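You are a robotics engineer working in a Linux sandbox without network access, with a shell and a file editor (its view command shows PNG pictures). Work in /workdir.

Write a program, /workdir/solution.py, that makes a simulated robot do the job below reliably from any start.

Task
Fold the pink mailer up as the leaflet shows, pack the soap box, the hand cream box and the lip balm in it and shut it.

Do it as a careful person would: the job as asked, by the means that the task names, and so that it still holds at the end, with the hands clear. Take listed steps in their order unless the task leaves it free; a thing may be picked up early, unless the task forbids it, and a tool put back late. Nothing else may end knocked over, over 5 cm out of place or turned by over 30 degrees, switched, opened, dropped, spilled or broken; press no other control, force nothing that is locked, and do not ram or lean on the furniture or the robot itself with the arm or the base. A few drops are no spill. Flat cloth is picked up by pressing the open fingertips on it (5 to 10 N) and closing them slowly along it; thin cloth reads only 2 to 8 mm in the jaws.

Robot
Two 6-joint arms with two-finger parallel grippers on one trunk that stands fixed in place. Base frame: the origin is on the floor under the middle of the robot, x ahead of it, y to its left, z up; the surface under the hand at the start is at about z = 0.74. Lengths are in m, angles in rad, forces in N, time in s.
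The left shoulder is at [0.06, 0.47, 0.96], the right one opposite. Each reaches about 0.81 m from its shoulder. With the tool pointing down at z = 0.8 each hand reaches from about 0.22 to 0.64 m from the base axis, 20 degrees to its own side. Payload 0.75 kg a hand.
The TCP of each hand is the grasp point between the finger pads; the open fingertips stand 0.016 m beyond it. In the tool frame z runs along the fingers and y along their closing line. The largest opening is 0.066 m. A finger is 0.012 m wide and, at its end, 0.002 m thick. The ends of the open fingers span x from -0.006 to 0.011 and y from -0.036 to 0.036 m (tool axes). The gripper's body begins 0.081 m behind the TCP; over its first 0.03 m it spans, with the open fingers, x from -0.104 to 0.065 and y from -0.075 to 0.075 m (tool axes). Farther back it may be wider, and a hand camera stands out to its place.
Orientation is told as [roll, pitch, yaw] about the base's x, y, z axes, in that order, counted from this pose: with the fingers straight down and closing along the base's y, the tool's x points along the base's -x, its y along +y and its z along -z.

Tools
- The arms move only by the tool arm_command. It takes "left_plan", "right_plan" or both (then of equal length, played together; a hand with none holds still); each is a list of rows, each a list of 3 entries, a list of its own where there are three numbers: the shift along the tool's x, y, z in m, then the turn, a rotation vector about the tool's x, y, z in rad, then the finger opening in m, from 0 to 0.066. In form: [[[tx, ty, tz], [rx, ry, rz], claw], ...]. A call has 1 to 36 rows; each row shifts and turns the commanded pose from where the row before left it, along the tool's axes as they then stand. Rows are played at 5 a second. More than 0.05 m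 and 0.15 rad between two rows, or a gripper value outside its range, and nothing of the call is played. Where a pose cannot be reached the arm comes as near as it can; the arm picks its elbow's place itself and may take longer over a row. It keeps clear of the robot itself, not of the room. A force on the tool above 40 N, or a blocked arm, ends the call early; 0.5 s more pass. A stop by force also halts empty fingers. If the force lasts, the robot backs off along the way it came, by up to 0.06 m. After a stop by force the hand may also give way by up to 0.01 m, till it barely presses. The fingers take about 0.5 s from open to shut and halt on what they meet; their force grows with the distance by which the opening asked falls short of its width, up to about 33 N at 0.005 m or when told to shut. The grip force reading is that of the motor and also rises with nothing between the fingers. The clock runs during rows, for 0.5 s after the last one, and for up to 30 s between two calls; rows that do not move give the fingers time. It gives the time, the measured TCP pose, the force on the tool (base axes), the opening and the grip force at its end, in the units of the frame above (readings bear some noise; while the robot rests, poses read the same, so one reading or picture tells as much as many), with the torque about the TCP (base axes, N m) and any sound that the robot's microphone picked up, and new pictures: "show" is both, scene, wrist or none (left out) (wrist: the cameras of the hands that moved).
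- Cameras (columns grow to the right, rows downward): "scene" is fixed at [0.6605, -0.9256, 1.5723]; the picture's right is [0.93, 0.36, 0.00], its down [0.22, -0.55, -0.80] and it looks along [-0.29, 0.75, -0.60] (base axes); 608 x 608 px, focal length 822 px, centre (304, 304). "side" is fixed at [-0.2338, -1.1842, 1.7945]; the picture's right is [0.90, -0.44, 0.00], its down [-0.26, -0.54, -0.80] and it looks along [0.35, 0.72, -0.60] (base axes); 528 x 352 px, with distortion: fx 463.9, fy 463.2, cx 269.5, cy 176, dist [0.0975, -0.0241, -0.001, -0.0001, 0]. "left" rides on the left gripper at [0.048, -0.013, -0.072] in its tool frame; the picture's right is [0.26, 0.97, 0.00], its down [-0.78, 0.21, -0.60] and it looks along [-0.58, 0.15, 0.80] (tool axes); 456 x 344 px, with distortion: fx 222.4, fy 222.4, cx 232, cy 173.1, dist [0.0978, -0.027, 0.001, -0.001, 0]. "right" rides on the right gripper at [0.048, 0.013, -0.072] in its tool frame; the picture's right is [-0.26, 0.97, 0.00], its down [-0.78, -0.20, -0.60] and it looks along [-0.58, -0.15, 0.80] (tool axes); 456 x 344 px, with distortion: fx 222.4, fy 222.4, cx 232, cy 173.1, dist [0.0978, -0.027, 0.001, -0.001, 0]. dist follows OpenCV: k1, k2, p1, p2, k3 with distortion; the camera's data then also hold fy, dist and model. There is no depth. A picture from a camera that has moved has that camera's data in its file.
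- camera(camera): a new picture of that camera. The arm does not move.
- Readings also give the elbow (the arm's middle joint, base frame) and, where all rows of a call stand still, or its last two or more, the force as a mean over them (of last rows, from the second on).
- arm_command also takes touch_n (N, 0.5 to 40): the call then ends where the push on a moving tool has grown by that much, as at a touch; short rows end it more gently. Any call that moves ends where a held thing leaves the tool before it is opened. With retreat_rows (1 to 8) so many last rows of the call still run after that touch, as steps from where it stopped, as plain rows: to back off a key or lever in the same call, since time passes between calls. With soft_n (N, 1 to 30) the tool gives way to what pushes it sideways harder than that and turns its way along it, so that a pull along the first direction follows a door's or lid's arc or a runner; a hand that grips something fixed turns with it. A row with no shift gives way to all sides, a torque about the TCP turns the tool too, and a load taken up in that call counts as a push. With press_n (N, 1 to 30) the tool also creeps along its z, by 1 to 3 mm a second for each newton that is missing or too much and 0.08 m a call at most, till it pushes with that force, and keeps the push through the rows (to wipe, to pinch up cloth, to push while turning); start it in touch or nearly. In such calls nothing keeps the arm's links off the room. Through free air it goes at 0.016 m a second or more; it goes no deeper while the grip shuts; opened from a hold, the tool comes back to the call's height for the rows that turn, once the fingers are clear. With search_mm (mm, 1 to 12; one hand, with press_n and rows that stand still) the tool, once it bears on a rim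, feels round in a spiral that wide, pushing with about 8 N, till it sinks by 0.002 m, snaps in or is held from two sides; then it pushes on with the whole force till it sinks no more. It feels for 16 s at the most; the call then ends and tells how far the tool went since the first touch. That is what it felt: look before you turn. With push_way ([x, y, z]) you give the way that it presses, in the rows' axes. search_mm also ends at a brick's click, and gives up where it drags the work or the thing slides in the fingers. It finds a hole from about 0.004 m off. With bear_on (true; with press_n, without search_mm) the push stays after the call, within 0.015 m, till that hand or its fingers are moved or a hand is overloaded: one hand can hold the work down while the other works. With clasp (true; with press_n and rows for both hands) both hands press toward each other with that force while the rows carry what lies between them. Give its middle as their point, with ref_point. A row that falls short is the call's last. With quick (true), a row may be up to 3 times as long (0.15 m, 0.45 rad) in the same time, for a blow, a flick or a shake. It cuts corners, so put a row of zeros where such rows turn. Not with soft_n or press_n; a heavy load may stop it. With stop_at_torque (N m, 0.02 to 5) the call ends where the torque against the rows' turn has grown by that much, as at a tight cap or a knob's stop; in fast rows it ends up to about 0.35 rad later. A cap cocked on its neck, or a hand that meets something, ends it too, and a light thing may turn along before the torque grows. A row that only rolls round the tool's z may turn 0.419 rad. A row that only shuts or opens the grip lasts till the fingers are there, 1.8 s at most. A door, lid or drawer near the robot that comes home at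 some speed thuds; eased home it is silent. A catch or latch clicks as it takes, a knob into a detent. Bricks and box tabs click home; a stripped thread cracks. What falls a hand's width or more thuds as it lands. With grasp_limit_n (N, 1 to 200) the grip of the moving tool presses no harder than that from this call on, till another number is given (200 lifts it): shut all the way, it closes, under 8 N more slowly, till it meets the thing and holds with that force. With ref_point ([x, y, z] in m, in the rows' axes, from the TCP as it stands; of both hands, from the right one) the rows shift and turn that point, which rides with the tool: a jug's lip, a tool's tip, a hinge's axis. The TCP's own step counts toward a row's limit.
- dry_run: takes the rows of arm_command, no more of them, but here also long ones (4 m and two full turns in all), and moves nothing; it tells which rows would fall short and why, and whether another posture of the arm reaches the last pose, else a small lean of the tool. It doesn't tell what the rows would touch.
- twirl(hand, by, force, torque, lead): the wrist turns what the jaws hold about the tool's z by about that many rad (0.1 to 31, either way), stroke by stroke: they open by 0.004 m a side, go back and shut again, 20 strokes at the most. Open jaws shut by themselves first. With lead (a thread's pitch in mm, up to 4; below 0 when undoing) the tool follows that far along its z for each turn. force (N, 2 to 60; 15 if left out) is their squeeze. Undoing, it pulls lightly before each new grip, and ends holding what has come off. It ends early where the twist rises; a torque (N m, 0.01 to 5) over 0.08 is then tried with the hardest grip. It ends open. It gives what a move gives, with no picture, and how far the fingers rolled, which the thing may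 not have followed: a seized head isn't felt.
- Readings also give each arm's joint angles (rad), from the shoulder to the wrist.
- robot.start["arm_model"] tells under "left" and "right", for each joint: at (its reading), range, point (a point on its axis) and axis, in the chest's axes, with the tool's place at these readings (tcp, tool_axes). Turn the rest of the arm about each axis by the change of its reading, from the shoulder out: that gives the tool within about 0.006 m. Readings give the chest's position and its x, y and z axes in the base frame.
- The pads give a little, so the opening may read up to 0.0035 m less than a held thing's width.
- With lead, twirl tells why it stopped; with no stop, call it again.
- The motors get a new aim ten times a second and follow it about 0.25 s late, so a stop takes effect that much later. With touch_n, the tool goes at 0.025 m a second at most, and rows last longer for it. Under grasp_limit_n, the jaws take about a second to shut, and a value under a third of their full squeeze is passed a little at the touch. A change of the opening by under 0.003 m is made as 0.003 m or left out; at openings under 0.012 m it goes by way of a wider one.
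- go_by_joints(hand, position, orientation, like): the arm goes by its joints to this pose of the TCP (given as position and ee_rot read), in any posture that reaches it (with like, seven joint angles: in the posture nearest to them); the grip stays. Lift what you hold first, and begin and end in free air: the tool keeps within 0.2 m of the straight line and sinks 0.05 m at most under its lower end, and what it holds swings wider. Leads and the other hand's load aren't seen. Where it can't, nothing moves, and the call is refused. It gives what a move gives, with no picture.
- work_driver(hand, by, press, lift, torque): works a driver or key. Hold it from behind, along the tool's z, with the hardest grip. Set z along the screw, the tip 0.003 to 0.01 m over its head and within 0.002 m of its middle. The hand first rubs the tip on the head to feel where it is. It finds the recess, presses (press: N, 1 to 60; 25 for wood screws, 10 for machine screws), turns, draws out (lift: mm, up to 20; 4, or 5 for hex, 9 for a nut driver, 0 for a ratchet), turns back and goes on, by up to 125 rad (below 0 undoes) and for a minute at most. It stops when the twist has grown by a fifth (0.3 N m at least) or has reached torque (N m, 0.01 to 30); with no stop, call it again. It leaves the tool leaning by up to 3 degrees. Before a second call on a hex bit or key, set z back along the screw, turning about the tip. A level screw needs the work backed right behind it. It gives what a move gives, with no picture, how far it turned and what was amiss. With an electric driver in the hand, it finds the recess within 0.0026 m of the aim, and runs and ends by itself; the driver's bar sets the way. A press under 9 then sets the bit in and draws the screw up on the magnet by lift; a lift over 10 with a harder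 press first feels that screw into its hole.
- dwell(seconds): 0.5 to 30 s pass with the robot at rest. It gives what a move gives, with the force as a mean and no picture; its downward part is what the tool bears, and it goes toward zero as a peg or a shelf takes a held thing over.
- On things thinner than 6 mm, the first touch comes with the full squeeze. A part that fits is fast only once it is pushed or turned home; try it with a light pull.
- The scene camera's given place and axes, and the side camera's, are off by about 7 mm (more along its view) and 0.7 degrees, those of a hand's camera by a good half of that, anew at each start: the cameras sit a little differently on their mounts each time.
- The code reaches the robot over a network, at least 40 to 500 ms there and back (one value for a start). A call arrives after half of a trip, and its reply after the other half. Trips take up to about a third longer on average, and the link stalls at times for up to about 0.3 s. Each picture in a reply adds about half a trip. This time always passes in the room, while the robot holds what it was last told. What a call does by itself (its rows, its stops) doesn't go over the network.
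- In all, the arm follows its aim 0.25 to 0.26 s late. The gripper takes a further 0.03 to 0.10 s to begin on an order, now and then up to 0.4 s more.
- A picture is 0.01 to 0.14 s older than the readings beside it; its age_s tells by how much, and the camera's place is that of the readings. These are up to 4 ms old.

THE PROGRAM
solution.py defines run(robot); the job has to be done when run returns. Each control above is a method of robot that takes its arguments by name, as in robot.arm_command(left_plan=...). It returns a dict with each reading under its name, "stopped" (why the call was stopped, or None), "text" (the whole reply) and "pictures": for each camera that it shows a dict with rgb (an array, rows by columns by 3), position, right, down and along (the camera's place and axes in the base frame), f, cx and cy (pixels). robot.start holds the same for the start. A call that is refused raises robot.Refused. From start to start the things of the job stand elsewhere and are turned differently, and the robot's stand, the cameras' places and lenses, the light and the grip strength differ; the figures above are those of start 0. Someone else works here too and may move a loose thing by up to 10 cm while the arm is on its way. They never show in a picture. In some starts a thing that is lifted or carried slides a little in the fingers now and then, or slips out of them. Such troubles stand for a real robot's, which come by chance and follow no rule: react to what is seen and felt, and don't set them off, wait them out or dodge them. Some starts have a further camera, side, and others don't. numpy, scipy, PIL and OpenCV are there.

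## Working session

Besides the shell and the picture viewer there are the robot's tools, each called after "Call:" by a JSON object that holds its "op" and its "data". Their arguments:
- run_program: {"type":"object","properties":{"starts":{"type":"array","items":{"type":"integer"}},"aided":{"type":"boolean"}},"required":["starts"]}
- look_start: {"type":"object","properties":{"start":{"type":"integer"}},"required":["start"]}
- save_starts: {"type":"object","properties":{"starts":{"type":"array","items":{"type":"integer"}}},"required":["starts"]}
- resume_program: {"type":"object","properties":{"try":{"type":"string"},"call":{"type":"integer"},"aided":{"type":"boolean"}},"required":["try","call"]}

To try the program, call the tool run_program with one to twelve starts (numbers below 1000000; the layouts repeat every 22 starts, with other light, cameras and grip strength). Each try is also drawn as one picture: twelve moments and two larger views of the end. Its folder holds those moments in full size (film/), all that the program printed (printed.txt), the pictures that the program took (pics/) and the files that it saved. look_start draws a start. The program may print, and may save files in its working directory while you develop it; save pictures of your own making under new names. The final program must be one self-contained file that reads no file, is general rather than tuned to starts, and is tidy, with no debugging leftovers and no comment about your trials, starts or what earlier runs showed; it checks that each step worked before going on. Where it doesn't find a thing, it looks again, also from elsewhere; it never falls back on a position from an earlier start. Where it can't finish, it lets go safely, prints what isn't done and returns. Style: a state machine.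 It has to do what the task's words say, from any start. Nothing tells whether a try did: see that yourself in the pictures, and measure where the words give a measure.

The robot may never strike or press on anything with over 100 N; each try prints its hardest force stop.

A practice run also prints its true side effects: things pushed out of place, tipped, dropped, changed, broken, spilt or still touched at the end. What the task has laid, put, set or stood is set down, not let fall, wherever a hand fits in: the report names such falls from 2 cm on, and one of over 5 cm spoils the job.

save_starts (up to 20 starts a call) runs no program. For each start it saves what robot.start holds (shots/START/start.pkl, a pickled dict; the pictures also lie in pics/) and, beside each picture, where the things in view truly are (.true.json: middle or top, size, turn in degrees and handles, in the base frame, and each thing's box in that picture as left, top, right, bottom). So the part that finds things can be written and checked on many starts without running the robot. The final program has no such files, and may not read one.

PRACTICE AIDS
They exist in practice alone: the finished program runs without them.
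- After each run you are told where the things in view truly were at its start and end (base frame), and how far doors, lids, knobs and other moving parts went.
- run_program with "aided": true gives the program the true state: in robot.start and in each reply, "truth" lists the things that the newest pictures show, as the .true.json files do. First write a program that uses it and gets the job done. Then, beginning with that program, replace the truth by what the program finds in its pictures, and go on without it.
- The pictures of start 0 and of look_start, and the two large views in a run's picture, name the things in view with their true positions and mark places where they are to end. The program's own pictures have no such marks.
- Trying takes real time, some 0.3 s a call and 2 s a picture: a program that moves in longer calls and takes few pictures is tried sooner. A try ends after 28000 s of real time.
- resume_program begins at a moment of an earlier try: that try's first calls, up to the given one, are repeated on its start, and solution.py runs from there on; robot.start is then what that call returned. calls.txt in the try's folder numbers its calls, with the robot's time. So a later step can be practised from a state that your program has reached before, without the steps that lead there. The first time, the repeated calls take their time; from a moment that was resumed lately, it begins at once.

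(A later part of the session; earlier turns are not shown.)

```bash
cd /workdir && cat src/g_fold.py
```

```text
# ---------------------------------------------------------------- folding

WALL = 'outer', 'top', 'inner'


class Folding(Bench):
    """The steps of the leaflet. A crease springs back by about a third, so each is folded too far and held for a while."""

    def __init__(self, robot):
        super().__init__(robot)
        self.locked = set()     # the arms on whose side the tabs have clicked home

    def flat_place(self):
        return min(0.345, self.far - 0.272)

    def work_place(self):
        return min(WORK_X, self.far - 0.145)

    def press_on_card(self, arm):
        """Puts a fingertip on a small panel far to the side: only from there does it turn the blank."""
        start, s = self.mailer, arm.side
        u, v = (82, 128 * s) if start.folds['back'] < 5 else (0, 146 * s)
        toward_shoulder = vec(SHOULDER[0], SHOULDER[1] * s, TABLE) - start.point(u, v, 0)
        lean = np.interp(np.linalg.norm(toward_shoulder), (0.4, 0.65), (-0.1, 0.35))
        self.hold(arm, u, v, (vec(0.05, 0.15 * s, 1) + lean * unit(toward_shoulder)) @ start.axes, (0, 1, 0) @ start.axes, 7)

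    def slide_to(self, x):
        """Drags the mailer until it lies straight at x, with a fingertip of each hand pressed on it."""
        for _ in range(4):
            start = self.mailer
            way = vec(x - start.x, WORK_Y - start.y, -start.yaw)
            if np.abs(way / (0.012, 0.018, 6)).max() < 1:
                return
            paths = {}
            for arm in self.arms:
                self.press_on_card(arm)
                points = [start.moved(*way * share).point(*start.local(arm.aim.point)) for share in np.linspace(0, 1, 7)]
                paths[arm] = [arm.aim._replace(point=b, push=arm.aim.push + 3 * unit(b - a)) for a, b in zip(points, points[1:])]
            self.hands.play(paths, step=0.008)
            self.mailer = start.moved(*way)
            st(self, 'slid', *self.arms)
            for arm in self.arms:
                self.bear(arm, 3)
            for arm in self.arms:
                self.let_go(arm, 50)
            self.look_around(slack=0.02)
        raise Mishap('the mailer does not slide to its place')

    def set_box(self, y):
        """Unless the open box stands straight at y, takes it by a side wall and slides it there."""
        arm, strayed = self.left, vec(self.mailer.x - WORK_X, self.mailer.y - y, self.mailer.yaw) / (0.015, 0.03, 7)
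        aim = partial(self.at, (-15, 95, 40), (-0.25, 0, 1), (0, -1, 0))
        if np.abs(strayed).max() > 1 and self.mailer.folds['lid'] < 10:
            self.move_clear(arm, aim(0.034).drawn_back(0.06), (0.1, 0.2, 0.3))
            self.hands.go(arm, aim(0.034), step=0.015)
            self.hands.go(arm, aim(0), grasp_limit_n=15)
            self.mailer = Mailer(WORK_X, y, 0, self.mailer.folds)
            self.hands.go(arm, aim(0), step=0.008)
            self.withdraw(arm, 0.03, 0.08)
            self.look_around(slack=0.02)

    def lift_edge(self, arm, u, v, width, angle):
        """Lifts a flap that lies flat by the friction of a fingertip on its edge, so that its crease keeps it off the table."""
        inward, up, force = vec(0, -arm.side, 0), vec(0, 0, 1), 11

        def aim(place, push=(0, 0, 0)):
            return self.at(place, up - 0.33 * inward, (0, 1, 0), OPEN, arm.side, push)

        start = aim(vec(u, v, 0.5) - 8 * inward)
        self.hands.travel(arm, self.beside(start, 0, 0, 50))
        self.land(arm, start, 6)
        edge = vec(u, v, self.mailer.local(arm.aim.point)[2])
        self.hands.go(arm, *[aim(edge + depth * inward, push * inward - 6 * up) for depth, push in ((0, 2), (2, force / 2 + 1), (2, force + 1))],
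                      step=0.003, rest=1)
        st(self, 'at edge', arm)
        hinge = self.mailer.local(arm.where(arm.side).point) + width * inward
        self.hands.go(arm, *[aim(hinge + width * (up * np.sin(a) - inward * np.cos(a)) + 5 * up, force * inward * np.cos(a / 1.3))
                             for a in np.radians(np.linspace(0, angle, 8))], step=0.005)
        here = arm.where(arm.side)
        self.hands.go(arm, self.beside(here, 0, 12 * arm.side, 10), self.beside(here, 0, 42 * arm.side, 10), step=0.015)

    def lift_panel(self, arm, name, *edge):
        for _ in range(3):
            self.lift_edge(arm, *edge)
            self.let_go(arm, 40)
            self.look_from(arm, 0.006, {name: (0, 48)})
            if self.mailer.folds[name] > 8:
                break

    # The back wall has no edge to take it by: it is worked through the lid's left wing.

    def lift_wing(self):
        self.hold(self.right, 150, -50, (np.interp(self.mailer.x, (0.26, 0.34), (-0.12, -0.35)), -0.45, 1), (1, -0.8, 0), 24)
        self.look_from(self.left, 0.006)
        self.lift_panel(self.left, 'left wing', 184, 140.5, 53, 50)
        self.let_go(self.right, 40)

    def on_wing(self, grip, back, lid, wing, pull=0, down=0, gap=0, off=0):
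        """The left hand with a finger under the wing; grip is the place along it, the fingers' slant and that finger."""
        place, slant, finger = grip
        return self.on('left wing', {'back': back, 'lid': lid, 'left wing': wing}, (place, 98, -CARD / 2 - off), (slant, 1, 0),
                       (0, 0, -finger), gap, finger, (-pull, 0, -down))

    def pinch_wing(self, grip, angle):
        arm, folds, (place, slant, _) = self.left, self.mailer.folds, grip
        aim = partial(self.on_wing, grip, folds['back'], folds['lid'], angle)
        under, rise = aim(gap=OPEN, off=2), -9 if folds['back'] > 20 else 3
        outside = under._replace(point=self.on('lid', {}, (place + 25 * slant, 152, rise), (0, 1, 0), (0, 0, 1), 0).point)
        self.hands.travel(arm, self.beside(outside, 0, 20, 50), outside)
        self.hands.settle(arm)
        self.hands.go(arm, under, step=0.01)
        self.hands.go(arm, *[aim(gap=gap, off=4) for gap in (0.05, 0.035, 0.02, 0.014)])
        self.hands.settle(arm)
        self.pinch({arm: aim()})

    def bend_wing(self, grip, *steps):
        self.hands.go(self.left, *[self.on_wing(grip, *step) for step in steps], step=0.01)
        self.note_folds(dict(zip(('back', 'lid', 'left wing'), steps[-1])))
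        st(self, f'{steps[-1]}', self.left)
        if self.left.gap < 0.0008:
            raise Mishap('the wing slipped out of the fingers')

    def drop_wing(self):
        self.hands.go(self.left, self.left.aim.told_by(0)._replace(gap=0.03), rest=2)
        self.hands.go(self.left, self.left.aim.drawn_back(0.075))

    def raise_back(self):
        """Gives the back wall its first bend, and draws the mailer, which is shorter now, away from the robot."""
        grip, carried = (172, 0.2, 1), (45, 0, 10)
        near = np.interp(self.mailer.x, (0.26, 0.3), (1, 0))
        self.hold(self.right, 15 * near - 10, -20 * near - 125, (0.1 * near - 0.08, -0.42, 1), (0, 1, 0), 24)
        self.look_from(self.left, 0.006)
        self.pinch_wing(grip, 58)
        self.bend_wing(grip, (15, 0, 50), (30, 3, 42), (45, 6, 30, 0, 1), (60, 8, 22, 0, 3), (75, 8, 10, 0, 4), (88, 8, 0, 0, 5))
        self.hands.wait(3)
        self.bend_wing(grip, (75, 5, 5, 0, 3), (60, 2, 10), carried)
        self.let_go(self.right, 80)
        self.mailer = Mailer(self.work_place(), WORK_Y, 0, self.mailer.folds)
        self.hands.go(self.left, self.beside(self.on_wing(grip, *carried), 0, 0, 4), step=0.012)
        self.drop_wing()

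    def fold_back(self):
        grip, holder = (145, 0.7, -1), self.right
        self.slide_to(self.work_place())
        self.hold(holder, -35, 10, (-0.8, -0.15, 1), (-0.87, 0.5, 0), 24)
        self.look_from(self.left, 0.006)
        self.pinch_wing(grip, 25)
        self.bend_wing(grip, (60, -5, 20, 1, 0), (75, -12, 15, 2, 2), (90, -18, 10, 3, 4), (105, -22, 5, 3, 6), (118, -24, 0, 2, 9))
        held = holder.aim.relaxed()
        way_out = self.beside(held, 0, -10, 18), self.beside(held, 5, -220, 30)
        self.hands.go(holder, held, *way_out)
        self.bend_wing(grip, (130, -24, 0, 1, 9), (145, -24, 0, 1, 9))
        self.hands.wait(15)
        self.bend_wing(grip, (130, -24, 0, 1, 9), (116, -24, 0, 2, 9))
        self.hands.go(holder, way_out[0])
        self.land(holder, held, 24)
        self.bend_wing(grip, (105, -22, 0, 2, 5), (92, -14, 5, 1, 1), (81, -4, 10))
        self.drop_wing()
        self.hands.go(holder, held, *way_out)

    def prop_front(self):
        """Rocks the mailer back by its wing, and lets the front wall come down on a finger."""
        lifter, arm = self.arms
        self.pinch_wing((145, 0.7, -1), self.mailer.folds['left wing'])
        self.look_from(arm, 0.006)
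        level, pivot = self.beside(lifter.aim, 0, 0, 1), self.mailer.point(HALF_DEPTH, 0, 0)

        def rocked(angle):
            rock = turn(self.mailer.axes[:, 1] * np.radians(angle))
            return level._replace(point=pivot + rock @ (level.point - pivot), axes=rock @ level.axes)

        prop = self.at((-105, 80, 1), (-0.42, -0.15, 1), (-1, 0, 0), OPEN, 1)
        steep = self.at((-128, 80, 7), (-0.22, -0.15, 1), (-1, 0, 0), OPEN, 1)
        self.hands.travel(arm, self.beside(prop, -10, -80, 125), self.beside(prop, -19, 0, 80))
        self.hands.go(lifter, rocked(20), step=0.005)
        truth(self)
        self.hands.travel(arm, steep)
        self.hands.settle(arm)
        self.hands.go(arm, self.beside(prop, 0, 0, 3), prop._replace(push=vec(0, 0, -5)), step=0.004)
        self.bear(arm, 6)
        self.hands.go(lifter, rocked(9), step=0.004)
        self.drop_wing()
        truth(self)

    def fold_front(self):
        holder, arm = self.arms

        def aim(angle, force):
            lean, at_edge = np.interp(angle, (30, 60, 100, 142), (0.42, 0.33, 0.33, 0.55)), angle < 72
            return self.against('front', {'front': angle}, (-119 if at_edge else -106, 80), (-lean, -0.15, 1), (-1, 0, 0),
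                                np.interp(angle, (20, 70), (OPEN, 0.032)), 1, force).drawn_back(-0.014 * at_edge)

        def sweep(*steps):
            aims = [aim(*step) for step in steps]
            self.hands.play({arm: aims, holder: [holder.aim._replace(push=vec(*-0.6 * pushing.push[:2], -22)) for pushing in aims]}, step=0.008)
            st(self, f'front {steps[-1]}', arm)

        self.slide_to(WORK_X)
        self.prop_front()
        self.hold(holder, -5, 150, (-0.06, 0.54, 1), (0, 1, 0), 22)
        sweep((19, 5), (32, 6), (45, 6))
        sweep((60, 6), (75, 6), (90, 7), (108, 8))
        sweep((120, 8), (132, 9), (142, 10))
        truth(self)
        self.hands.wait(15)
        sweep((130, 7), (115, 4), (100, 2), (85, 0), (74, 0))
        self.let_go(arm, 60)
        self.hands.travel(arm, self.beside(arm.aim, 0, -160, 30))
        self.let_go(holder, 60)

    def hold_front(self, arm):
        """Takes the front wall between the whole length of the fingers, with their tips pressed on the base."""
        def aim(gap, height):
            return self.on('front', {'front': 88.5}, (-HALF_DEPTH - height, 35 * arm.side, 0), (-1, 0.15 * arm.side, 0), (0, 0, arm.side), gap)

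        self.hands.travel(arm, self.beside(arm.aim, 0, 0, 40), aim(0.04, 100))
        self.hands.travel(arm, aim(0.04, 50), aim(0.022, 25))
        self.land(arm, aim(0.014, 1.5), 2)
        self.pinch({arm: arm.aim})
        self.bear(arm, 20)

    def fold_ear(self, arm, wall):
        s, name, back = arm.side, f'{arm.hand} {wall} ear', wall == 'back'
        start, standing = self.mailer.folds[name], self.mailer.folds[wall]

        def aim(angle, force=0, off=4):
            guide = np.interp(angle, (start, 100), (standing, 82)) if back else 88
            wrist = (-0.38 if back else np.interp(angle, (20, 110), (-0.26, 0.05)),
                     s * np.interp(angle, (50, 125), (0.85 if back else 0.8, 0.95)), 1)
            place = (np.interp(angle, (60, 120), (84, 76)), 129 * s) if back else (-72, 133 * s)
            return self.against(name, {name: angle, wall: guide}, place, wrist, (-0.77 * s, -0.64, 0), 0, 0, force, off)

        behind = aim(start, off=18 if back else 12)
        way_in = [(-60, 15, 80), (-40, 28, 15), (0, 28, 10)] if back else [(20, 0, 80), (-10, 0, 60)]
        self.hands.travel(arm, *[self.beside(behind, u, v * s, w) for u, v, w in way_in], behind)
        self.hands.settle(arm)
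        for angles in np.linspace(start, 70, 7), np.linspace(82, 140, 6):
            self.hands.go(arm, *[aim(angle, np.interp(angle, (start, start + 20, 140), (0, 2.5, 4))) for angle in angles], step=0.007)
        st(self, name, arm)
        truth(self, (arm.hand,))
        self.hands.wait(12)
        self.hands.go(arm, aim(120, 2), aim(100, 1), aim(80), aim(62), step=0.007)
        self.hands.go(arm, self.beside(arm.aim, -10, 20 * s, 50))
        self.note_folds({name: 76 if back else 86})

    def fold_ears(self, arm):
        holder = self.hands.other(arm)
        self.slide_to(WORK_X)
        self.hold_front(holder)
        self.look_from(arm, 0.006, {'back': (60, 85)})
        for wall in 'back', 'front':
            if self.mailer.folds[f'{arm.hand} {wall} ear'] < 62:
                self.fold_ear(arm, wall)
        self.hands.travel(arm, self.beside(arm.aim, 0, 0, 80))
        self.withdraw(holder, 0.025, 0.1)

    def hold_base(self, arm):
        self.hold(arm, 3, 50 * arm.side, (-0.25, 0.07 * arm.side, 1), (0, -1, 0), 22)

    def leave_base(self, arm):
        free = arm.aim.relaxed()
        self.hands.go(arm, free, *[self.beside(free, u, v * arm.side, w) for u, v, w in ((-4, 15, 25), (-8, 27, 55), (-10, 29, 82), (-14, 64, 100))], step=0.015)

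    def lift_flap(self, arm):
        holder = self.hands.other(arm)
        self.hold_base(holder)
        self.look_from(arm, 0.006)
        self.lift_panel(arm, f'{arm.hand} outer', 0, 228.5 * arm.side, 130, 45)
        self.leave_base(holder)

    def on_flap(self, arm, outer, roll, force):
        """The inner fingertip against the side flap, as that is raised and then bent over by the angle roll."""
        s, hand, stage = arm.side, arm.hand, outer + roll
        folds = {f'{hand} outer': outer, f'{hand} top': 0.82 * roll, f'{hand} inner': 0.18 * roll}
        wrist = (np.interp(stage, (20, 100, 165), (0.12, -0.1, -0.84)), s * np.interp(stage, (20, 70, 110, 165), (0.5, 0.42, 0.3, 0.03)), 1)
        twist = np.radians(np.interp(stage, (30, 90), (35, 0)))
        aim = self.against(f'{hand} inner', folds, (np.interp(stage, (100, 150), (8, 41)), s * (229 if roll < 15 else 196)), wrist,
                           (s * np.sin(twist), -np.cos(twist), 0), 0.048 if roll > 50 else 0, s, force, np.interp(roll, (0, 90), (2, 0)))
        if roll >= 15:
            return aim
        depth = np.interp(outer, (30, 80), (0.014, 0.038))
        bulk = (0.38 * depth - 0.001) * np.cos(twist) + (0.47 * depth + 0.005) * np.sin(twist)
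        return aim.shifted(aim.axes @ vec(bulk * np.sin(twist), -s * bulk * np.cos(twist), depth))

    def astride(self, arm, outside, height, gap, inward=0, down=0, outer=90, tilt=0):
        """The fingers to both sides of a side wall, told by the outer fingertip."""
        s = arm.side
        place = vec(43 - 30 * tilt, HALF_WIDTH, 0) + rx(outer - 90) @ vec(0, outside - HALF_WIDTH, height)
        return self.at(place * (1, s, 1), (-0.84 - 0.4 * tilt, s * tilt, 1), (0, -1, s * tilt), gap, -s, (0, -s * inward, -down))

    def raise_flap(self, arm):
        """Stands a side wall up and bends its inner half over, so that a downward push keeps it there."""
        outer, top, inner = (self.mailer.folds[f'{arm.hand} {part}'] for part in WALL)
        roll = top + inner if top + inner > 30 else 0
        if roll > 55:
            way_in = [self.astride(arm, 112, height, 0.058, 0, 0, outer, 0.7) for height in (125, 65)]
            sweep = [self.astride(arm, 111, 48, 0.058, 0, 0, outer, 0.7)]
            sweep += [self.astride(arm, 101, 47, 0.052, 2, 0, angle, 0.7) for angle in np.linspace(outer, 87, 4)]
            sweep += [self.astride(arm, 104, 50, 0.046, 0, 6)]
        else:
            outside = self.beside(self.on_flap(arm, outer, roll, 0), 0, 12 * arm.side, -3)
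            way_in = [self.beside(outside, 0, 0, 90), outside]
            sweep = [self.on_flap(arm, angle, roll, 2) for angle in np.linspace(outer, 90, 7)]
            sweep += [self.on_flap(arm, 89, angle, 5) for angle in np.linspace(roll, 75, 6)[1:]]
        self.hands.travel(arm, *way_in)
        self.hands.settle(arm)
        self.hands.go(arm, *sweep, step=0.008)
        self.note_folds({f'{arm.hand} {part}': angle for part, angle in zip(WALL, (85, 60, 35))})
        wlog(self, 'raised', arm)

    def right_back_wall(self, arm):
        """Holds the back wall by an ear, just short of upright: leaning either way, it would be in the way of the side wall's top."""
        s, name, start = arm.side, f'{arm.hand} back ear', self.mailer.folds['back']

        def aim(angle, gap, push=(0, 0, 0)):
            return self.on(name, {'back': angle, name: 86}, (93, 130 * s, 0), (1, 0.72 * s, 0), (0, 0, -s), gap, 0, push)

        def seen_angle():
            views = self.eyes.from_room() + [self.eyes.from_hand(arm) for arm in self.arms]
            mailer, fit = self.eyes.track(views, self.mailer, 0.004, {'back': (84, 96)})
            seen(self, mailer, fit, views)
            log('   back', mailer.folds['back'], self.robot.all.get('pink mailer back wall', {}).get('now'), self.mailer.local(arm.where().point), arm.force)
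            return mailer.folds['back']

        self.hands.travel(arm, aim(start, 0.036).drawn_back(0.06))
        self.hands.settle(arm)
        self.hands.go(arm, aim(start, 0.036), step=0.012)
        self.pinch({arm: arm.aim})
        self.hands.go(arm, aim(min(start + 4, 90), 0, (-2, 0, -6)), aim(90, 0, (-2, 0, -10)), step=0.003)
        self.note_folds({'back': 90})
        held, hinge, upright = arm.where()._replace(gap=0, push=vec(0, 0, -3)), self.mailer.point(HALF_DEPTH, 0, 0), seen_angle()
        for angle in np.arange(4, 10.1, 1.5):
            rock = turn(self.mailer.axes[:, 1] * np.radians(angle))
            self.hands.go(arm, held._replace(point=hinge + rock @ (held.point - hinge), axes=rock @ held.axes))
            if seen_angle() < min(upright, 92.5) - 2.6:
                break

    def hold_wall(self, arm, u, wrist, force):
        """Presses on the top of a side wall that is locked."""
        aim = partial(self.at, (u, (92.5 + 2 * wrist[1]) * arm.side, 66), vec(1, arm.side, 1) * wrist, (0, 1, 0), 0)
        self.hands.travel(arm, self.beside(aim(), 0, 35 * wrist[1] * arm.side, 34 + 20 * wrist[1]), self.beside(aim(), 0, 5 * arm.side, 22))
        self.look([arm], 0.005)
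        self.land(arm, aim(), force)

    def lock_wall(self, arm):
        """Rolls the inner wall down, shuts the wall between the fingers, and presses its tabs home with the gripper's rail."""
        clicks = self.hands.clicks
        self.hands.go(arm, self.astride(arm, 113, 56, 0.046, -1, 6), self.astride(arm, 103, 54, 0.036, 2, 7),
                      self.astride(arm, 100, 48, 0.03, 4.5, 7), step=0.003)
        wlog(self, 'rolled', arm)
        self.hands.go(arm, self.astride(arm, 100, 28, 0.03, 4, 4), self.astride(arm, 100, 21, 0.03, 3, 2), step=0.005)
        self.insist(arm, (0, 0, 1))
        wlog(self, 'low', arm)
        high = self.astride(arm, 100, 21, 0.01).told_by(0)._replace(gap=0)
        self.hands.go(arm, high, rest=5, grasp_limit_n=200)
        wlog(self, 'shut', arm)
        for gap in 0, 0.013, 0, 0.016, 0:
            self.hands.go(arm, self.beside(high, 0, 0, -8)._replace(gap=gap, push=vec(0, 0, -8)), step=0.003, rest=2, grasp_limit_n=7)
            for force in 15, 22:
                self.bear(arm, force)
            wlog(self, f'pressed {gap}', arm)
            if self.hands.clicks > clicks:
                self.hands.go(arm, arm.aim._replace(gap=0.018))
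                self.hands.wait(10)
                wlog(self, 'seated', arm)
                return True
            self.hands.go(arm, arm.aim._replace(push=vec(0, 0, -8)), arm.aim._replace(gap=0, push=vec(0, 0, -4)), rest=3, grasp_limit_n=200)
            self.hands.go(arm, high, step=0.004)
        return self.hands.clicks > clicks

    def fold_wall(self, arm):
        holder, hand = self.hands.other(arm), arm.hand
        outer = self.mailer.folds[f'{hand} outer']
        self.hold_base(holder)
        self.look_from(arm, 0.006, {f'{hand} outer': (outer - 12, outer + 12)})
        self.raise_flap(arm)
        self.leave_base(holder)
        if holder in self.locked:
            self.hold_wall(holder, 0, (-0.55, 0.15, 1), 15)
        else:
            self.right_back_wall(holder)
        if self.lock_wall(arm):
            self.locked.add(arm)
            self.note_folds({f'{hand} {name}': 90 for name in WALL + ('front ear', 'back ear')} | {'front': 88, 'back': 91})
        if holder not in self.locked:
            self.withdraw(holder, 0.03, 0.07)
        self.withdraw(arm, 0.02, 0.1)
        if holder in self.locked:
            self.withdraw(holder, 0, 0.07)
            if arm in self.locked:
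                self.hold_wall(arm, 0, (-0.55, 0.15, 1), 18)
                wlog(self, 'top pressed', arm)
                self.withdraw(arm, 0, 0.07)

    def fold_wings(self):
        """Takes both wings from above, folds them in and lowers the lid till they stand between the side walls."""
        def aim(arm, lid, wing, gap=0, inward=0, down=0, slant=0.2):
            s, name = arm.side, f'{arm.hand} wing'
            return self.on(name, {'lid': lid, name: wing}, (189, 113.5 * s, 0), (1, 0.27 * s, np.interp(wing, (40, 95), (0, -slant))),
                           (0, 0, -s), gap, 0, (0, -s * inward, -down))

        def leave(arm):
            self.withdraw(arm, 0.024, 0.025)
            self.hands.go(arm, self.beside(arm.aim, -35, 0, 28), self.beside(arm.aim, -35, 50 * arm.side, 42), step=0.01, touch_n=15)
            self.hands.go(arm, self.beside(arm.aim, 0, 50 * arm.side, 15))

        self.set_box(WORK_Y)
        folds = self.mailer.folds
        around = {arm: aim(arm, folds['lid'], folds[f'{arm.hand} wing'], 0.038) for arm in self.arms}
        for arm in self.arms:
            self.move_clear(arm, around[arm].drawn_back(0.06), (0.2, 0.28))
        self.hands.play({arm: [around[arm]] for arm in self.arms}, step=0.015)
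        for arm in self.arms:
            self.hands.settle(arm)
        self.pinch(around)
        steps = ((-5, 25, 0, 0, 2), (-5, 50, 0, 2, 3), (0, 75, 0, 4, 4), (3, 102, 0, 6, 5), (15, 102, 0, 6, 5), (25, 100, 0, 6, 4),
                 (35, 96, 0, 4, 4), (45, 92, 0, 1, 4), (58, 92, 0, 0, 4))
        self.hands.play({arm: [aim(arm, *step) for step in steps] for arm in self.arms}, step=0.006)
        st(self, 'wings', *self.arms)
        truth(self, ('scene', 'left', 'right'))
        self.hands.wait(20)
        self.note_folds({'lid': 56, 'left wing': 90, 'right wing': 90})
        self.hands.go(self.left, aim(self.left, 57, 90, 0, 0, 4, 0), step=0.006)
        self.hands.go(self.left, self.left.where()._replace(gap=0, push=vec(0, 0, -4)))
        leave(self.right)
        truth(self)
        self.look_from(self.right, 0.006)
        self.hold_wall(self.right, -10, (-0.2, 0.75, 1), 15)
        leave(self.left)
        self.withdraw(self.right, 0, 0.08)
        self.note_folds({'lid': 35, 'left wing': 88, 'right wing': 88})

    def crease_tuck(self):
        arm, lid, tuck = self.left, self.mailer.folds['lid'], self.mailer.folds['tuck']

        def aim(lid, tuck, force=0, gap=0):
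            push = ry(-90 - lid - tuck) @ vec(-force, 0, 0.3 * force)
            return self.on('tuck', {'lid': lid, 'tuck': tuck}, (272, 42, 0), (0.1, 1, 0), (0, 0, 1), gap, 0, push)

        self.hands.travel(arm, aim(lid, tuck, gap=0.045).drawn_back(0.07))
        self.hands.go(arm, aim(lid, tuck, gap=0.04), step=0.015)
        self.pinch({arm: arm.aim})
        self.hands.go(arm, aim(min(lid, 45), max(tuck, 20), 2), aim(45, 40, 4), aim(45, 60, 4), aim(45, 82, 4), step=0.006)
        st(self, 'tuck', arm)
        self.hands.wait(10)
        self.hands.go(arm, aim(45, 65), aim(45, 48), step=0.008)
        self.withdraw(arm, 0.03, 0.07)
        self.note_folds({'lid': 43, 'tuck': 45})

    def on_lid(self, panel, lid, tuck, force=0, down=0, off=0):
        """The left hand as a fork: its near finger on the tuck, or its far one on the lid."""
        u, gap, finger = (262, 0.045, 1) if panel == 'tuck' else (182, OPEN, -1)
        aim = self.against(panel, {'lid': lid, 'tuck': tuck}, (u, 25), (-0.27, 0.1, 1), (-1, 0, 0), gap, finger, force, off)
        return aim._replace(push=aim.push - (0, 0, down))

    def tuck_in(self):
        """One finger bends the tuck in behind the front wall, while the other pushes the lid down."""
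        arm, on_tuck = self.left, partial(self.on_lid, 'tuck')
        self.look_from(arm, 0.005, {'lid': (25, 70), 'tuck': (20, 80)})
        lid, tuck = self.mailer.folds['lid'], self.mailer.folds['tuck']
        self.hands.travel(arm, on_tuck(lid, tuck, off=50), on_tuck(lid, tuck, off=8))
        self.hands.settle(arm)
        self.hands.go(arm, on_tuck(48, 60, 1), on_tuck(50, 80, 2), on_tuck(54, 100, 2), on_tuck(56, 116, 2), step=0.004)
        self.hands.go(arm, on_tuck(60, 117, 2, 4), on_tuck(66, 113, 2, 8), step=0.004)
        self.insist(arm, (0, 0, 1))
        st(self, 'tuck in', arm)
        truth(self, ('scene', 'left'))

    def shut_lid(self):
        (arm, holder), on_lid = self.arms, partial(self.on_lid, 'lid')
        self.hold_wall(holder, -10, (-0.2, 0.75, 1), 22)
        self.look_from(arm, 0.005, {'lid': (25, 90)})
        if self.mailer.folds['lid'] > 62 and self.mailer.folds['tuck'] > 82:
            self.hands.travel(arm, on_lid(self.mailer.folds['lid'], 90, off=40))
        else:
            self.crease_tuck()
            self.tuck_in()
        self.hands.go(arm, on_lid(76, 90, 7), on_lid(83, 90, 8), on_lid(90, 90, 10), step=0.004)
        self.insist(arm, (0, 0, 1))
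        self.bear(arm, 15)
        st(self, 'lid', arm)
        self.hands.wait(20)
        self.withdraw(holder, 0, 0.08)
        self.let_go(arm, 80)
        self.note_folds({'lid': 90, 'tuck': 89})
```

```bash
cd /workdir && cat src/i_job.py src/f_bench.py
```

```text
# ---------------------------------------------------------------- the job, as a state machine

TRIES = 5


class State(NamedTuple):
    act: Callable       # does the step
    check: Callable     # looks, and tells whether the step is done
    then: str           # the next state if it is
    otherwise: str = '' # and if it is not: this one again, unless another is named


class Job(Packing):
    def __init__(self, robot):
        super().__init__(robot)
        self.state, self.tries = 'find the mailer', Counter()

    def states(self):
        left, right = self.arms
        lid = {'lid': (-20, 10), 'left wing': (0, 30)}

        def stand(folds, least):
            return partial(self.folds_stand, folds, least)

        def ears(arm):
            names = [f'{arm.hand} {wall} ear' for wall in ('front', 'back')]
            return stand({'front': (65, 95), 'back': (60, 90)} | dict.fromkeys(names, (-18, 102)), dict.fromkeys(names, 62))

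        def flap(arm):
            return stand({f'{arm.hand} outer': (0, 45)}, {f'{arm.hand} outer': 9})

        return {
            'find the mailer': State(self.survey, lambda: self.mailer is not None, 'find the things to pack'),
            'find the things to pack': State(self.scan, lambda: len(self.items) == len(SHAPES), 'make room'),
            'make room': State(self.make_room, self.room_made, 'lay the blank straight', 'find the things to pack'),
            'lay the blank straight': State(self.lay_straight, lambda: abs(self.mailer.yaw) < 6, "lift the lid's wing"),
            "lift the lid's wing": State(self.lift_wing_if_flat, stand({'left wing': (0, 50)}, {'left wing': 12}), 'raise the back wall'),
            'raise the back wall': State(self.raise_back, stand({'back': (0, 70), 'lid': (-10, 10), 'left wing': (0, 40)}, {'back': 30}),
                                         'fold the back wall', "lift the lid's wing"),
            'fold the back wall': State(self.fold_back, stand({'back': (20, 92)} | lid, {'back': 64}), 'fold the front wall'),
            'fold the front wall': State(self.fold_front, stand({'front': (0, 96), 'back': (62, 90), 'left front ear': (-25, 5),
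                                                                 'right front ear': (-25, 5)} | lid, {'front': 72}), 'fold the left ears'),
            'fold the left ears': State(partial(self.fold_ears, left), ears(left), 'fold the right ears'),
            'fold the right ears': State(partial(self.fold_ears, right), ears(right), 'lift the right side'),
            'lift the right side': State(partial(self.lift_flap, right), flap(right), 'lift the left side'),
            'lift the left side': State(partial(self.lift_flap, left), flap(left), 'lock the left wall'),
            'lock the left wall': State(partial(self.fold_wall, left), partial(self.wall_stands, left), 'lock the right wall'),
            'lock the right wall': State(partial(self.fold_wall, right), partial(self.wall_stands, right), 'pack the soap box'),
            'pack the soap box': State(partial(self.pack, 'soap box'), partial(self.is_packed, 'soap box'), 'pack the hand cream box'),
            'pack the hand cream box': State(partial(self.pack, 'hand cream box'), partial(self.is_packed, 'hand cream box'), 'pack the lip balm'),
            'pack the lip balm': State(partial(self.pack, 'lip balm'), partial(self.is_packed, 'lip balm'), "fold the lid's wings in"),
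            "fold the lid's wings in": State(self.fold_wings_if_out, self.wings_are_in, 'shut the lid'),
            'shut the lid': State(self.shut_lid, self.lid_is_shut, 'done', "fold the lid's wings in"),
        }

    def folds_stand(self, folds, least):
        self.look_around(folds)
        return all(self.mailer.folds[name] >= angle for name, angle in least.items())

    def make_room(self):
        for name in sorted(self.in_the_way(), key=lambda name: self.room_from_folding(self.items[name])):
            self.move_aside(name)

    def room_made(self):
        return len(self.items) == len(SHAPES) and (self.attempt >= 2 or not self.in_the_way())

    def lay_straight(self):
        self.look_around()
        self.slide_to(self.flat_place())

    def lift_wing_if_flat(self):
        if self.mailer.folds['left wing'] < 12:
            self.slide_to(self.flat_place())
            self.lift_wing()

    def wall_stands(self, arm):
        names = [f'{arm.hand} {part}' for part in WALL]
        sprung = [(outer, top, inner) for outer in range(10, 81, 10) for top, inner in ((0, 0), (32, 12), (56, 8), (44, 62))]
        self.look_around({'back': (62, 92), 'lid': (-15, 5), names[0]: (80, 100)}, shapes=[dict(zip(names, folds)) for folds in sprung + [(90, 90, 90)]])
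        if self.mailer.folds[names[0]] < 80:
            self.locked.discard(arm)
        return arm in self.locked

    def is_packed(self, name):
        views = self.look_around({'lid': (-15, 5), 'left wing': (0, 20), 'right wing': (-5, 10)})
        if seen_in_box(views, name, self.mailer):
            self.packed.add(name)
        return name in self.packed

    def wings_are_in(self):
        self.look_around({'lid': (-12, 90), 'left wing': (0, 90), 'right wing': (0, 90)}, from_front=True)
        return not self.wings_out()

    def wings_out(self):
        lid, wing = self.mailer.folds['lid'], min(self.mailer.folds[f'{hand} wing'] for hand in SIDE)
        return lid < 24 or wing < (72 if lid < 62 else 35)

    def fold_wings_if_out(self):
        if self.wings_out():
            self.fold_wings()

    def lid_is_shut(self):
        self.look_around({'lid': (20, 92), 'tuck': (-6, 108)})
        if self.mailer.folds['lid'] > 75:
            self.look_from(self.left, 0.003, {'lid': (75, 95)}, slope=0.55)
        return self.mailer.folds['lid'] > 86 and self.mailer.folds['tuck'] > 75

    def back_off(self):
        """Sets down what is held, lets go of the card and draws both hands clear."""
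        loaded = self.hands.loaded
        if loaded and loaded.gap > 0.01:
            with suppress(Mishap):
                self.hands.go(loaded, loaded.aim._replace(point=vec(*loaded.aim.point[:2], TABLE + 0.003)), step=0.01, touch_n=8)
        self.hands.loaded = None
        for arm in sorted(self.arms, key=lambda arm: -arm.aim.push[2]):
            near = np.vstack([face_points(self.mailer), self.obstacles()]) if self.mailer else PLATFORM
            with suppress(Mishap):
                if arm.where().clearance(near) < 0.03 or arm.where().point[2] < TABLE + 0.08:
                    self.withdraw(arm, arm.gap + 0.012 * (arm.gap > 0.0008), 0.09)
            with suppress(Mishap):
                if self.mailer:
                    self.move_clear(arm, self.parked(arm), (0.12, 0.25))

    def try_step(self, state):
        try:
            state.act()
        except (Mishap, self.robot.Refused) as trouble:
            print(f'{self.state}: {trouble}')
            log('MISHAP', trouble)
            self.back_off()
        try:
            return state.check()
        except (Mishap, self.robot.Refused) as trouble:
            print(f'{self.state}: {trouble}')
            log('MISHAP', trouble)
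            self.back_off()
            return False

    def run(self):
        states = self.states()
        while self.state != 'done' and self.tries[self.state] < TRIES:
            save(self)
            state, self.attempt = states[self.state], self.tries[self.state]
            self.tries[self.state] += 1
            self.state = state.then if self.try_step(state) else state.otherwise or self.state
        self.back_off()
        if self.state != 'done':
            print('Not done:', ', '.join(list(states)[list(states).index(self.state):]))


def run(robot):
    Job(robot).run()
# ---------------------------------------------------------------- moves that all steps share

WORK_X, WORK_Y = 0.402, 0.02
PLATFORM = np.array([(0.18, y, z) for y in np.arange(-0.6, 0.6, 0.02) for z in (0.79, 0.81, 0.83)])


class Bench:
    """What the robot knows of the table, and its basic moves. Places, directions and forces are told in the mailer's frame."""

    def __init__(self, robot):
        self.robot = robot
        self.hands = Hands(robot)
        self.eyes = Eyes(robot, self.hands)
        self.arms = self.left, self.right = self.hands.left, self.hands.right
        self.mailer = None
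        self.far = None     # how far ahead the blank reached: the leaflet's stand may begin just beyond
        self.items, self.clutter = {}, np.zeros((0, 3))
        self.attempt = 0    # how often the present step has been tried before

    def note_folds(self, folds):
        self.mailer = self.mailer.folded(folds)

    def at(self, place, wrist, closing, gap=OPEN, finger=0, push=(0, 0, 0)):
        return Aim(self.mailer.point(*place), self.mailer.axes @ tool_axes(wrist, closing), gap, finger, self.mailer.axes @ push)

    def on(self, panel, folds, place, wrist, closing, gap, finger=0, push=(0, 0, 0)):
        """An aim that rides on a panel; its place and directions are told on the flat blank, from the card's middle plane."""
        R, t = self.mailer.folded(folds).frames()[panel]
        return Aim(R @ place / 1000 + t, R @ tool_axes(wrist, closing), gap, finger, self.mailer.axes @ push)

    def against(self, panel, folds, place, wrist, closing, gap, finger=0, force=0, off=0):
        """An aim with a fingertip on a panel's outer face (place on the flat blank), which pushes square to it."""
        R, t = self.mailer.folded(folds).frames()[panel]
        return Aim(R @ vec(*place, -CARD / 2 - off) / 1000 + t, self.mailer.axes @ tool_axes(wrist, closing), gap, finger, R[:, 2] * force)

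    def beside(self, aim, u, v, w):
        return aim.shifted(self.mailer.axes @ vec(u, v, w) / 1000)

    @staticmethod
    def parked(arm):
        return Aim(vec(0.32, 0.3 * arm.side, 0.98), DOWN, OPEN)

    def obstacles(self, but=None):
        things = [self.mailer] + [item for name, item in self.items.items() if name != but]
        points = np.vstack([self.clutter, PLATFORM, face_points(self.mailer)] + [rim_points(thing)[::3] for thing in things])
        return points[points[:, 2] > TABLE + 0.008]

    def move_clear(self, arm, goal, rises, but=None, **options):
        """Takes the lowest of the clear ways up, across and down to the goal."""
        start, obstacles, ways = arm.aim.relaxed(), self.obstacles(but), []
        turning_place = vec(0.33, 0.27 * arm.side, 0)
        for rise, detour in product(rises, (False, True)):
            height = max(start.point[2], goal.point[2], TABLE + rise)
            stops = [start] + [start._replace(point=turning_place), goal._replace(point=turning_place)] * detour + [goal]
            aims = arm.route([aim._replace(point=vec(*aim.point[:2], height)) for aim in stops] + [goal])
            room = min(a.toward(b, share).clearance(obstacles) for a, b in zip(aims[:-2], aims[1:]) for share in (0.25, 0.5, 0.75, 1))
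            ways.append((room, aims))
            if room > 0.02:
                break
        self.hands.travel(arm, *max(ways, key=lambda way: way[0])[1], **options)

    def bear(self, arm, force):
        """Aims at where the fingertip has got to, so that it presses down with just that force."""
        self.hands.go(arm, arm.aim._replace(point=arm.where(arm.aim.finger).point, push=vec(0, 0, -force)))

    def insist(self, arm, ways):
        """Leads the aim on, along those of the mailer's axes that are marked, until the hand has got to where it was sent."""
        goal = arm.aim.tcp
        for _ in range(4):
            miss = self.mailer.axes @ ((goal - arm.where().tcp) @ self.mailer.axes * ways)
            if np.linalg.norm(miss) < 0.003 or np.linalg.norm(arm.force) > 22:
                break
            self.hands.go(arm, arm.aim.shifted(miss * min(0.8, 0.008 / np.linalg.norm(miss))), step=0.004)

    def land(self, arm, aim, force):
        """Lowers a fingertip onto the surface at the aim and presses on it."""
        self.hands.travel(arm, self.beside(aim, 0, 0, 8), step=0.02)
        self.hands.settle(arm)
        for depth in range(1, 14, 2):
            self.hands.go(arm, self.beside(aim, 0, 0, -depth), step=0.004)
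            if arm.lag()[2] < -0.0032:
                break
        else:
            raise Mishap('a fingertip found nothing to press on')
        log('   land', depth, arm.lag() * 1000, arm.force)
        self.bear(arm, force)
        log('   borne', force, arm.lag() * 1000, arm.force)
        if force > 12 and arm.lag()[2] > 0.003 and arm.force[2] < force / 2:
            raise Mishap('a fingertip slid off the card')

    def hold(self, arm, u, v, wrist, closing, force):
        """Holds the card down on the table with the tips of the shut fingers."""
        aim = self.at((u, v, CARD), wrist, closing, 0)
        self.hands.travel(arm, self.beside(arm.aim, 0, 0, 40), self.beside(aim, 0, 0, 50))
        self.land(arm, aim, force)

    def let_go(self, arm, height):
        self.hands.go(arm, arm.aim.relaxed(), self.beside(arm.aim.relaxed(), 0, 0, height), step=0.015)

    def pinch(self, aims):
        """Shuts the fingers on the card."""
        self.hands.play({arm: [aim._replace(gap=0)] for arm, aim in aims.items()}, rest=3, grasp_limit_n=200)
        st(self, 'pinched', *aims)
        if any(not 0.0008 < arm.gap < 0.008 for arm in aims):
            raise Mishap('the fingers missed the card')

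    def withdraw(self, arm, gap, distance):
        """Lets go, and backs out along the fingers."""
        free = arm.where()._replace(gap=arm.aim.gap)
        self.hands.go(arm, free, free._replace(gap=gap), rest=2)
        self.hands.go(arm, arm.aim.drawn_back(distance))

    def viewpoint(self, arm, target, toward_camera, distance):
        """The aim at which a hand's camera looks at the target (base frame), with the fingers hanging below it."""
        along = -unit(toward_camera)
        down = unit(vec(0, 0, -1) + along * along[2])
        position, axes = self.eyes.in_tool[arm]
        tool = np.column_stack([np.cross(-down, along), -down, along]) @ axes.T
        return Aim(target - along * distance + tool @ (FINGERTIP - position), tool, OPEN)

    def look(self, arms, slack, folds=None, shapes=()):
        """Measures the mailer's place, known within slack (m), and the named folds, each known within a range. Gives the views.

        shapes are sets of folds of which the likeliest is taken to begin with.
        """
        views = self.eyes.from_room() + [self.eyes.from_hand(arm) for arm in arms]
        mailer = self.mailer
        for _ in range(2 if shapes else 1):
            mailer = max((mailer.folded(shape) for shape in shapes), key=partial(overlap, views), default=mailer)
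            mailer, fit = self.eyes.track(views, mailer, slack, folds)
        if fit.share < 0.62 and len(arms) == 2:
            others = [self.eyes.track(views, guess, 0.015, folds) for guess in search_mailer(views, self.mailer)]
            mailer, fit = max([(mailer, fit)] + others, key=lambda found: found[1].agree)
        seen(self, mailer, fit, views)
        if fit.share < 0.45:
            raise Mishap('the mailer is not seen where it was')
        self.eyes.adopt(views, fit)
        self.mailer = mailer
        return views

    def look_from(self, arm, slack, folds=None, slope=1.1):
        self.hands.travel(arm, self.viewpoint(arm, self.mailer.point(20, 60 * arm.side, 30), self.mailer.axes @ (-0.3, arm.side, slope), 0.28))
        self.look([arm], slack, folds)

    def look_around(self, folds=None, slack=0.01, shapes=(), from_front=False):
        ahead, aside = (-0.6, 0.42) if from_front else ((-0.3, -0.5, -0.15)[self.attempt % 3], 1)
        height = 100 if self.mailer.folds['right top'] > 80 else 30
        for arm in self.arms:
            self.hands.travel(arm, self.viewpoint(arm, self.mailer.point(20, 0, height), (ahead, aside * arm.side, 1.1), 0.33))
        return self.look(self.arms, slack, folds, shapes)

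    def survey(self):
        """Finds the flat blank, and measures the errors of the arms and cameras against it."""
        for arm in self.arms:
            self.hands.travel(arm, self.parked(arm))
        views = self.eyes.from_room()
        if self.attempt == 0:
            blank = search_blank(views + [View(picture) for picture in self.robot.start['pictures'].values()])
        else:
            for arm in self.arms:
                self.hands.travel(arm, self.viewpoint(arm, vec(0.3 + 0.03 * self.attempt, 0, TABLE), (0, 0.6 * arm.side, 1), 0.4))
            blank = search_blank(views + [self.eyes.from_hand(arm) for arm in self.arms])
            self.hands.travel_both({arm: self.parked(arm) for arm in self.arms})
        if blank is None:
            raise Mishap('the mailer is not in sight')
        self.far = min(self.far or 1, rim_points(blank)[:, 0].max())
        for arm in self.arms:
            s = arm.side
            for (x, y, z), wrist, closing in (((30, 150, 170), (0.4, 0.1, 1), (0, 1, 0)), ((-20, 90, 130), (0.1, 0.6, 1), (0, 1, 0)),
                                              ((0, 90, 150), (-0.3, 0.1, 1), (s, 0, 0)), ((60, 170, 170), (0.1, 0.2, 1), (s, 0, 0))):
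                self.hands.travel(arm, Aim(blank.origin + vec(x, s * y, z) / 1000, tool_axes(vec(1, s, 1) * wrist, closing), OPEN))
                views.append(self.eyes.from_hand(arm))
            self.hands.travel(arm, self.parked(arm))
        if shifted_between(views[0], self.eyes.from_room()[0], blank):
            raise Mishap('the mailer was moved while it was measured')
        self.mailer = self.eyes.calibrate(views, blank)
```

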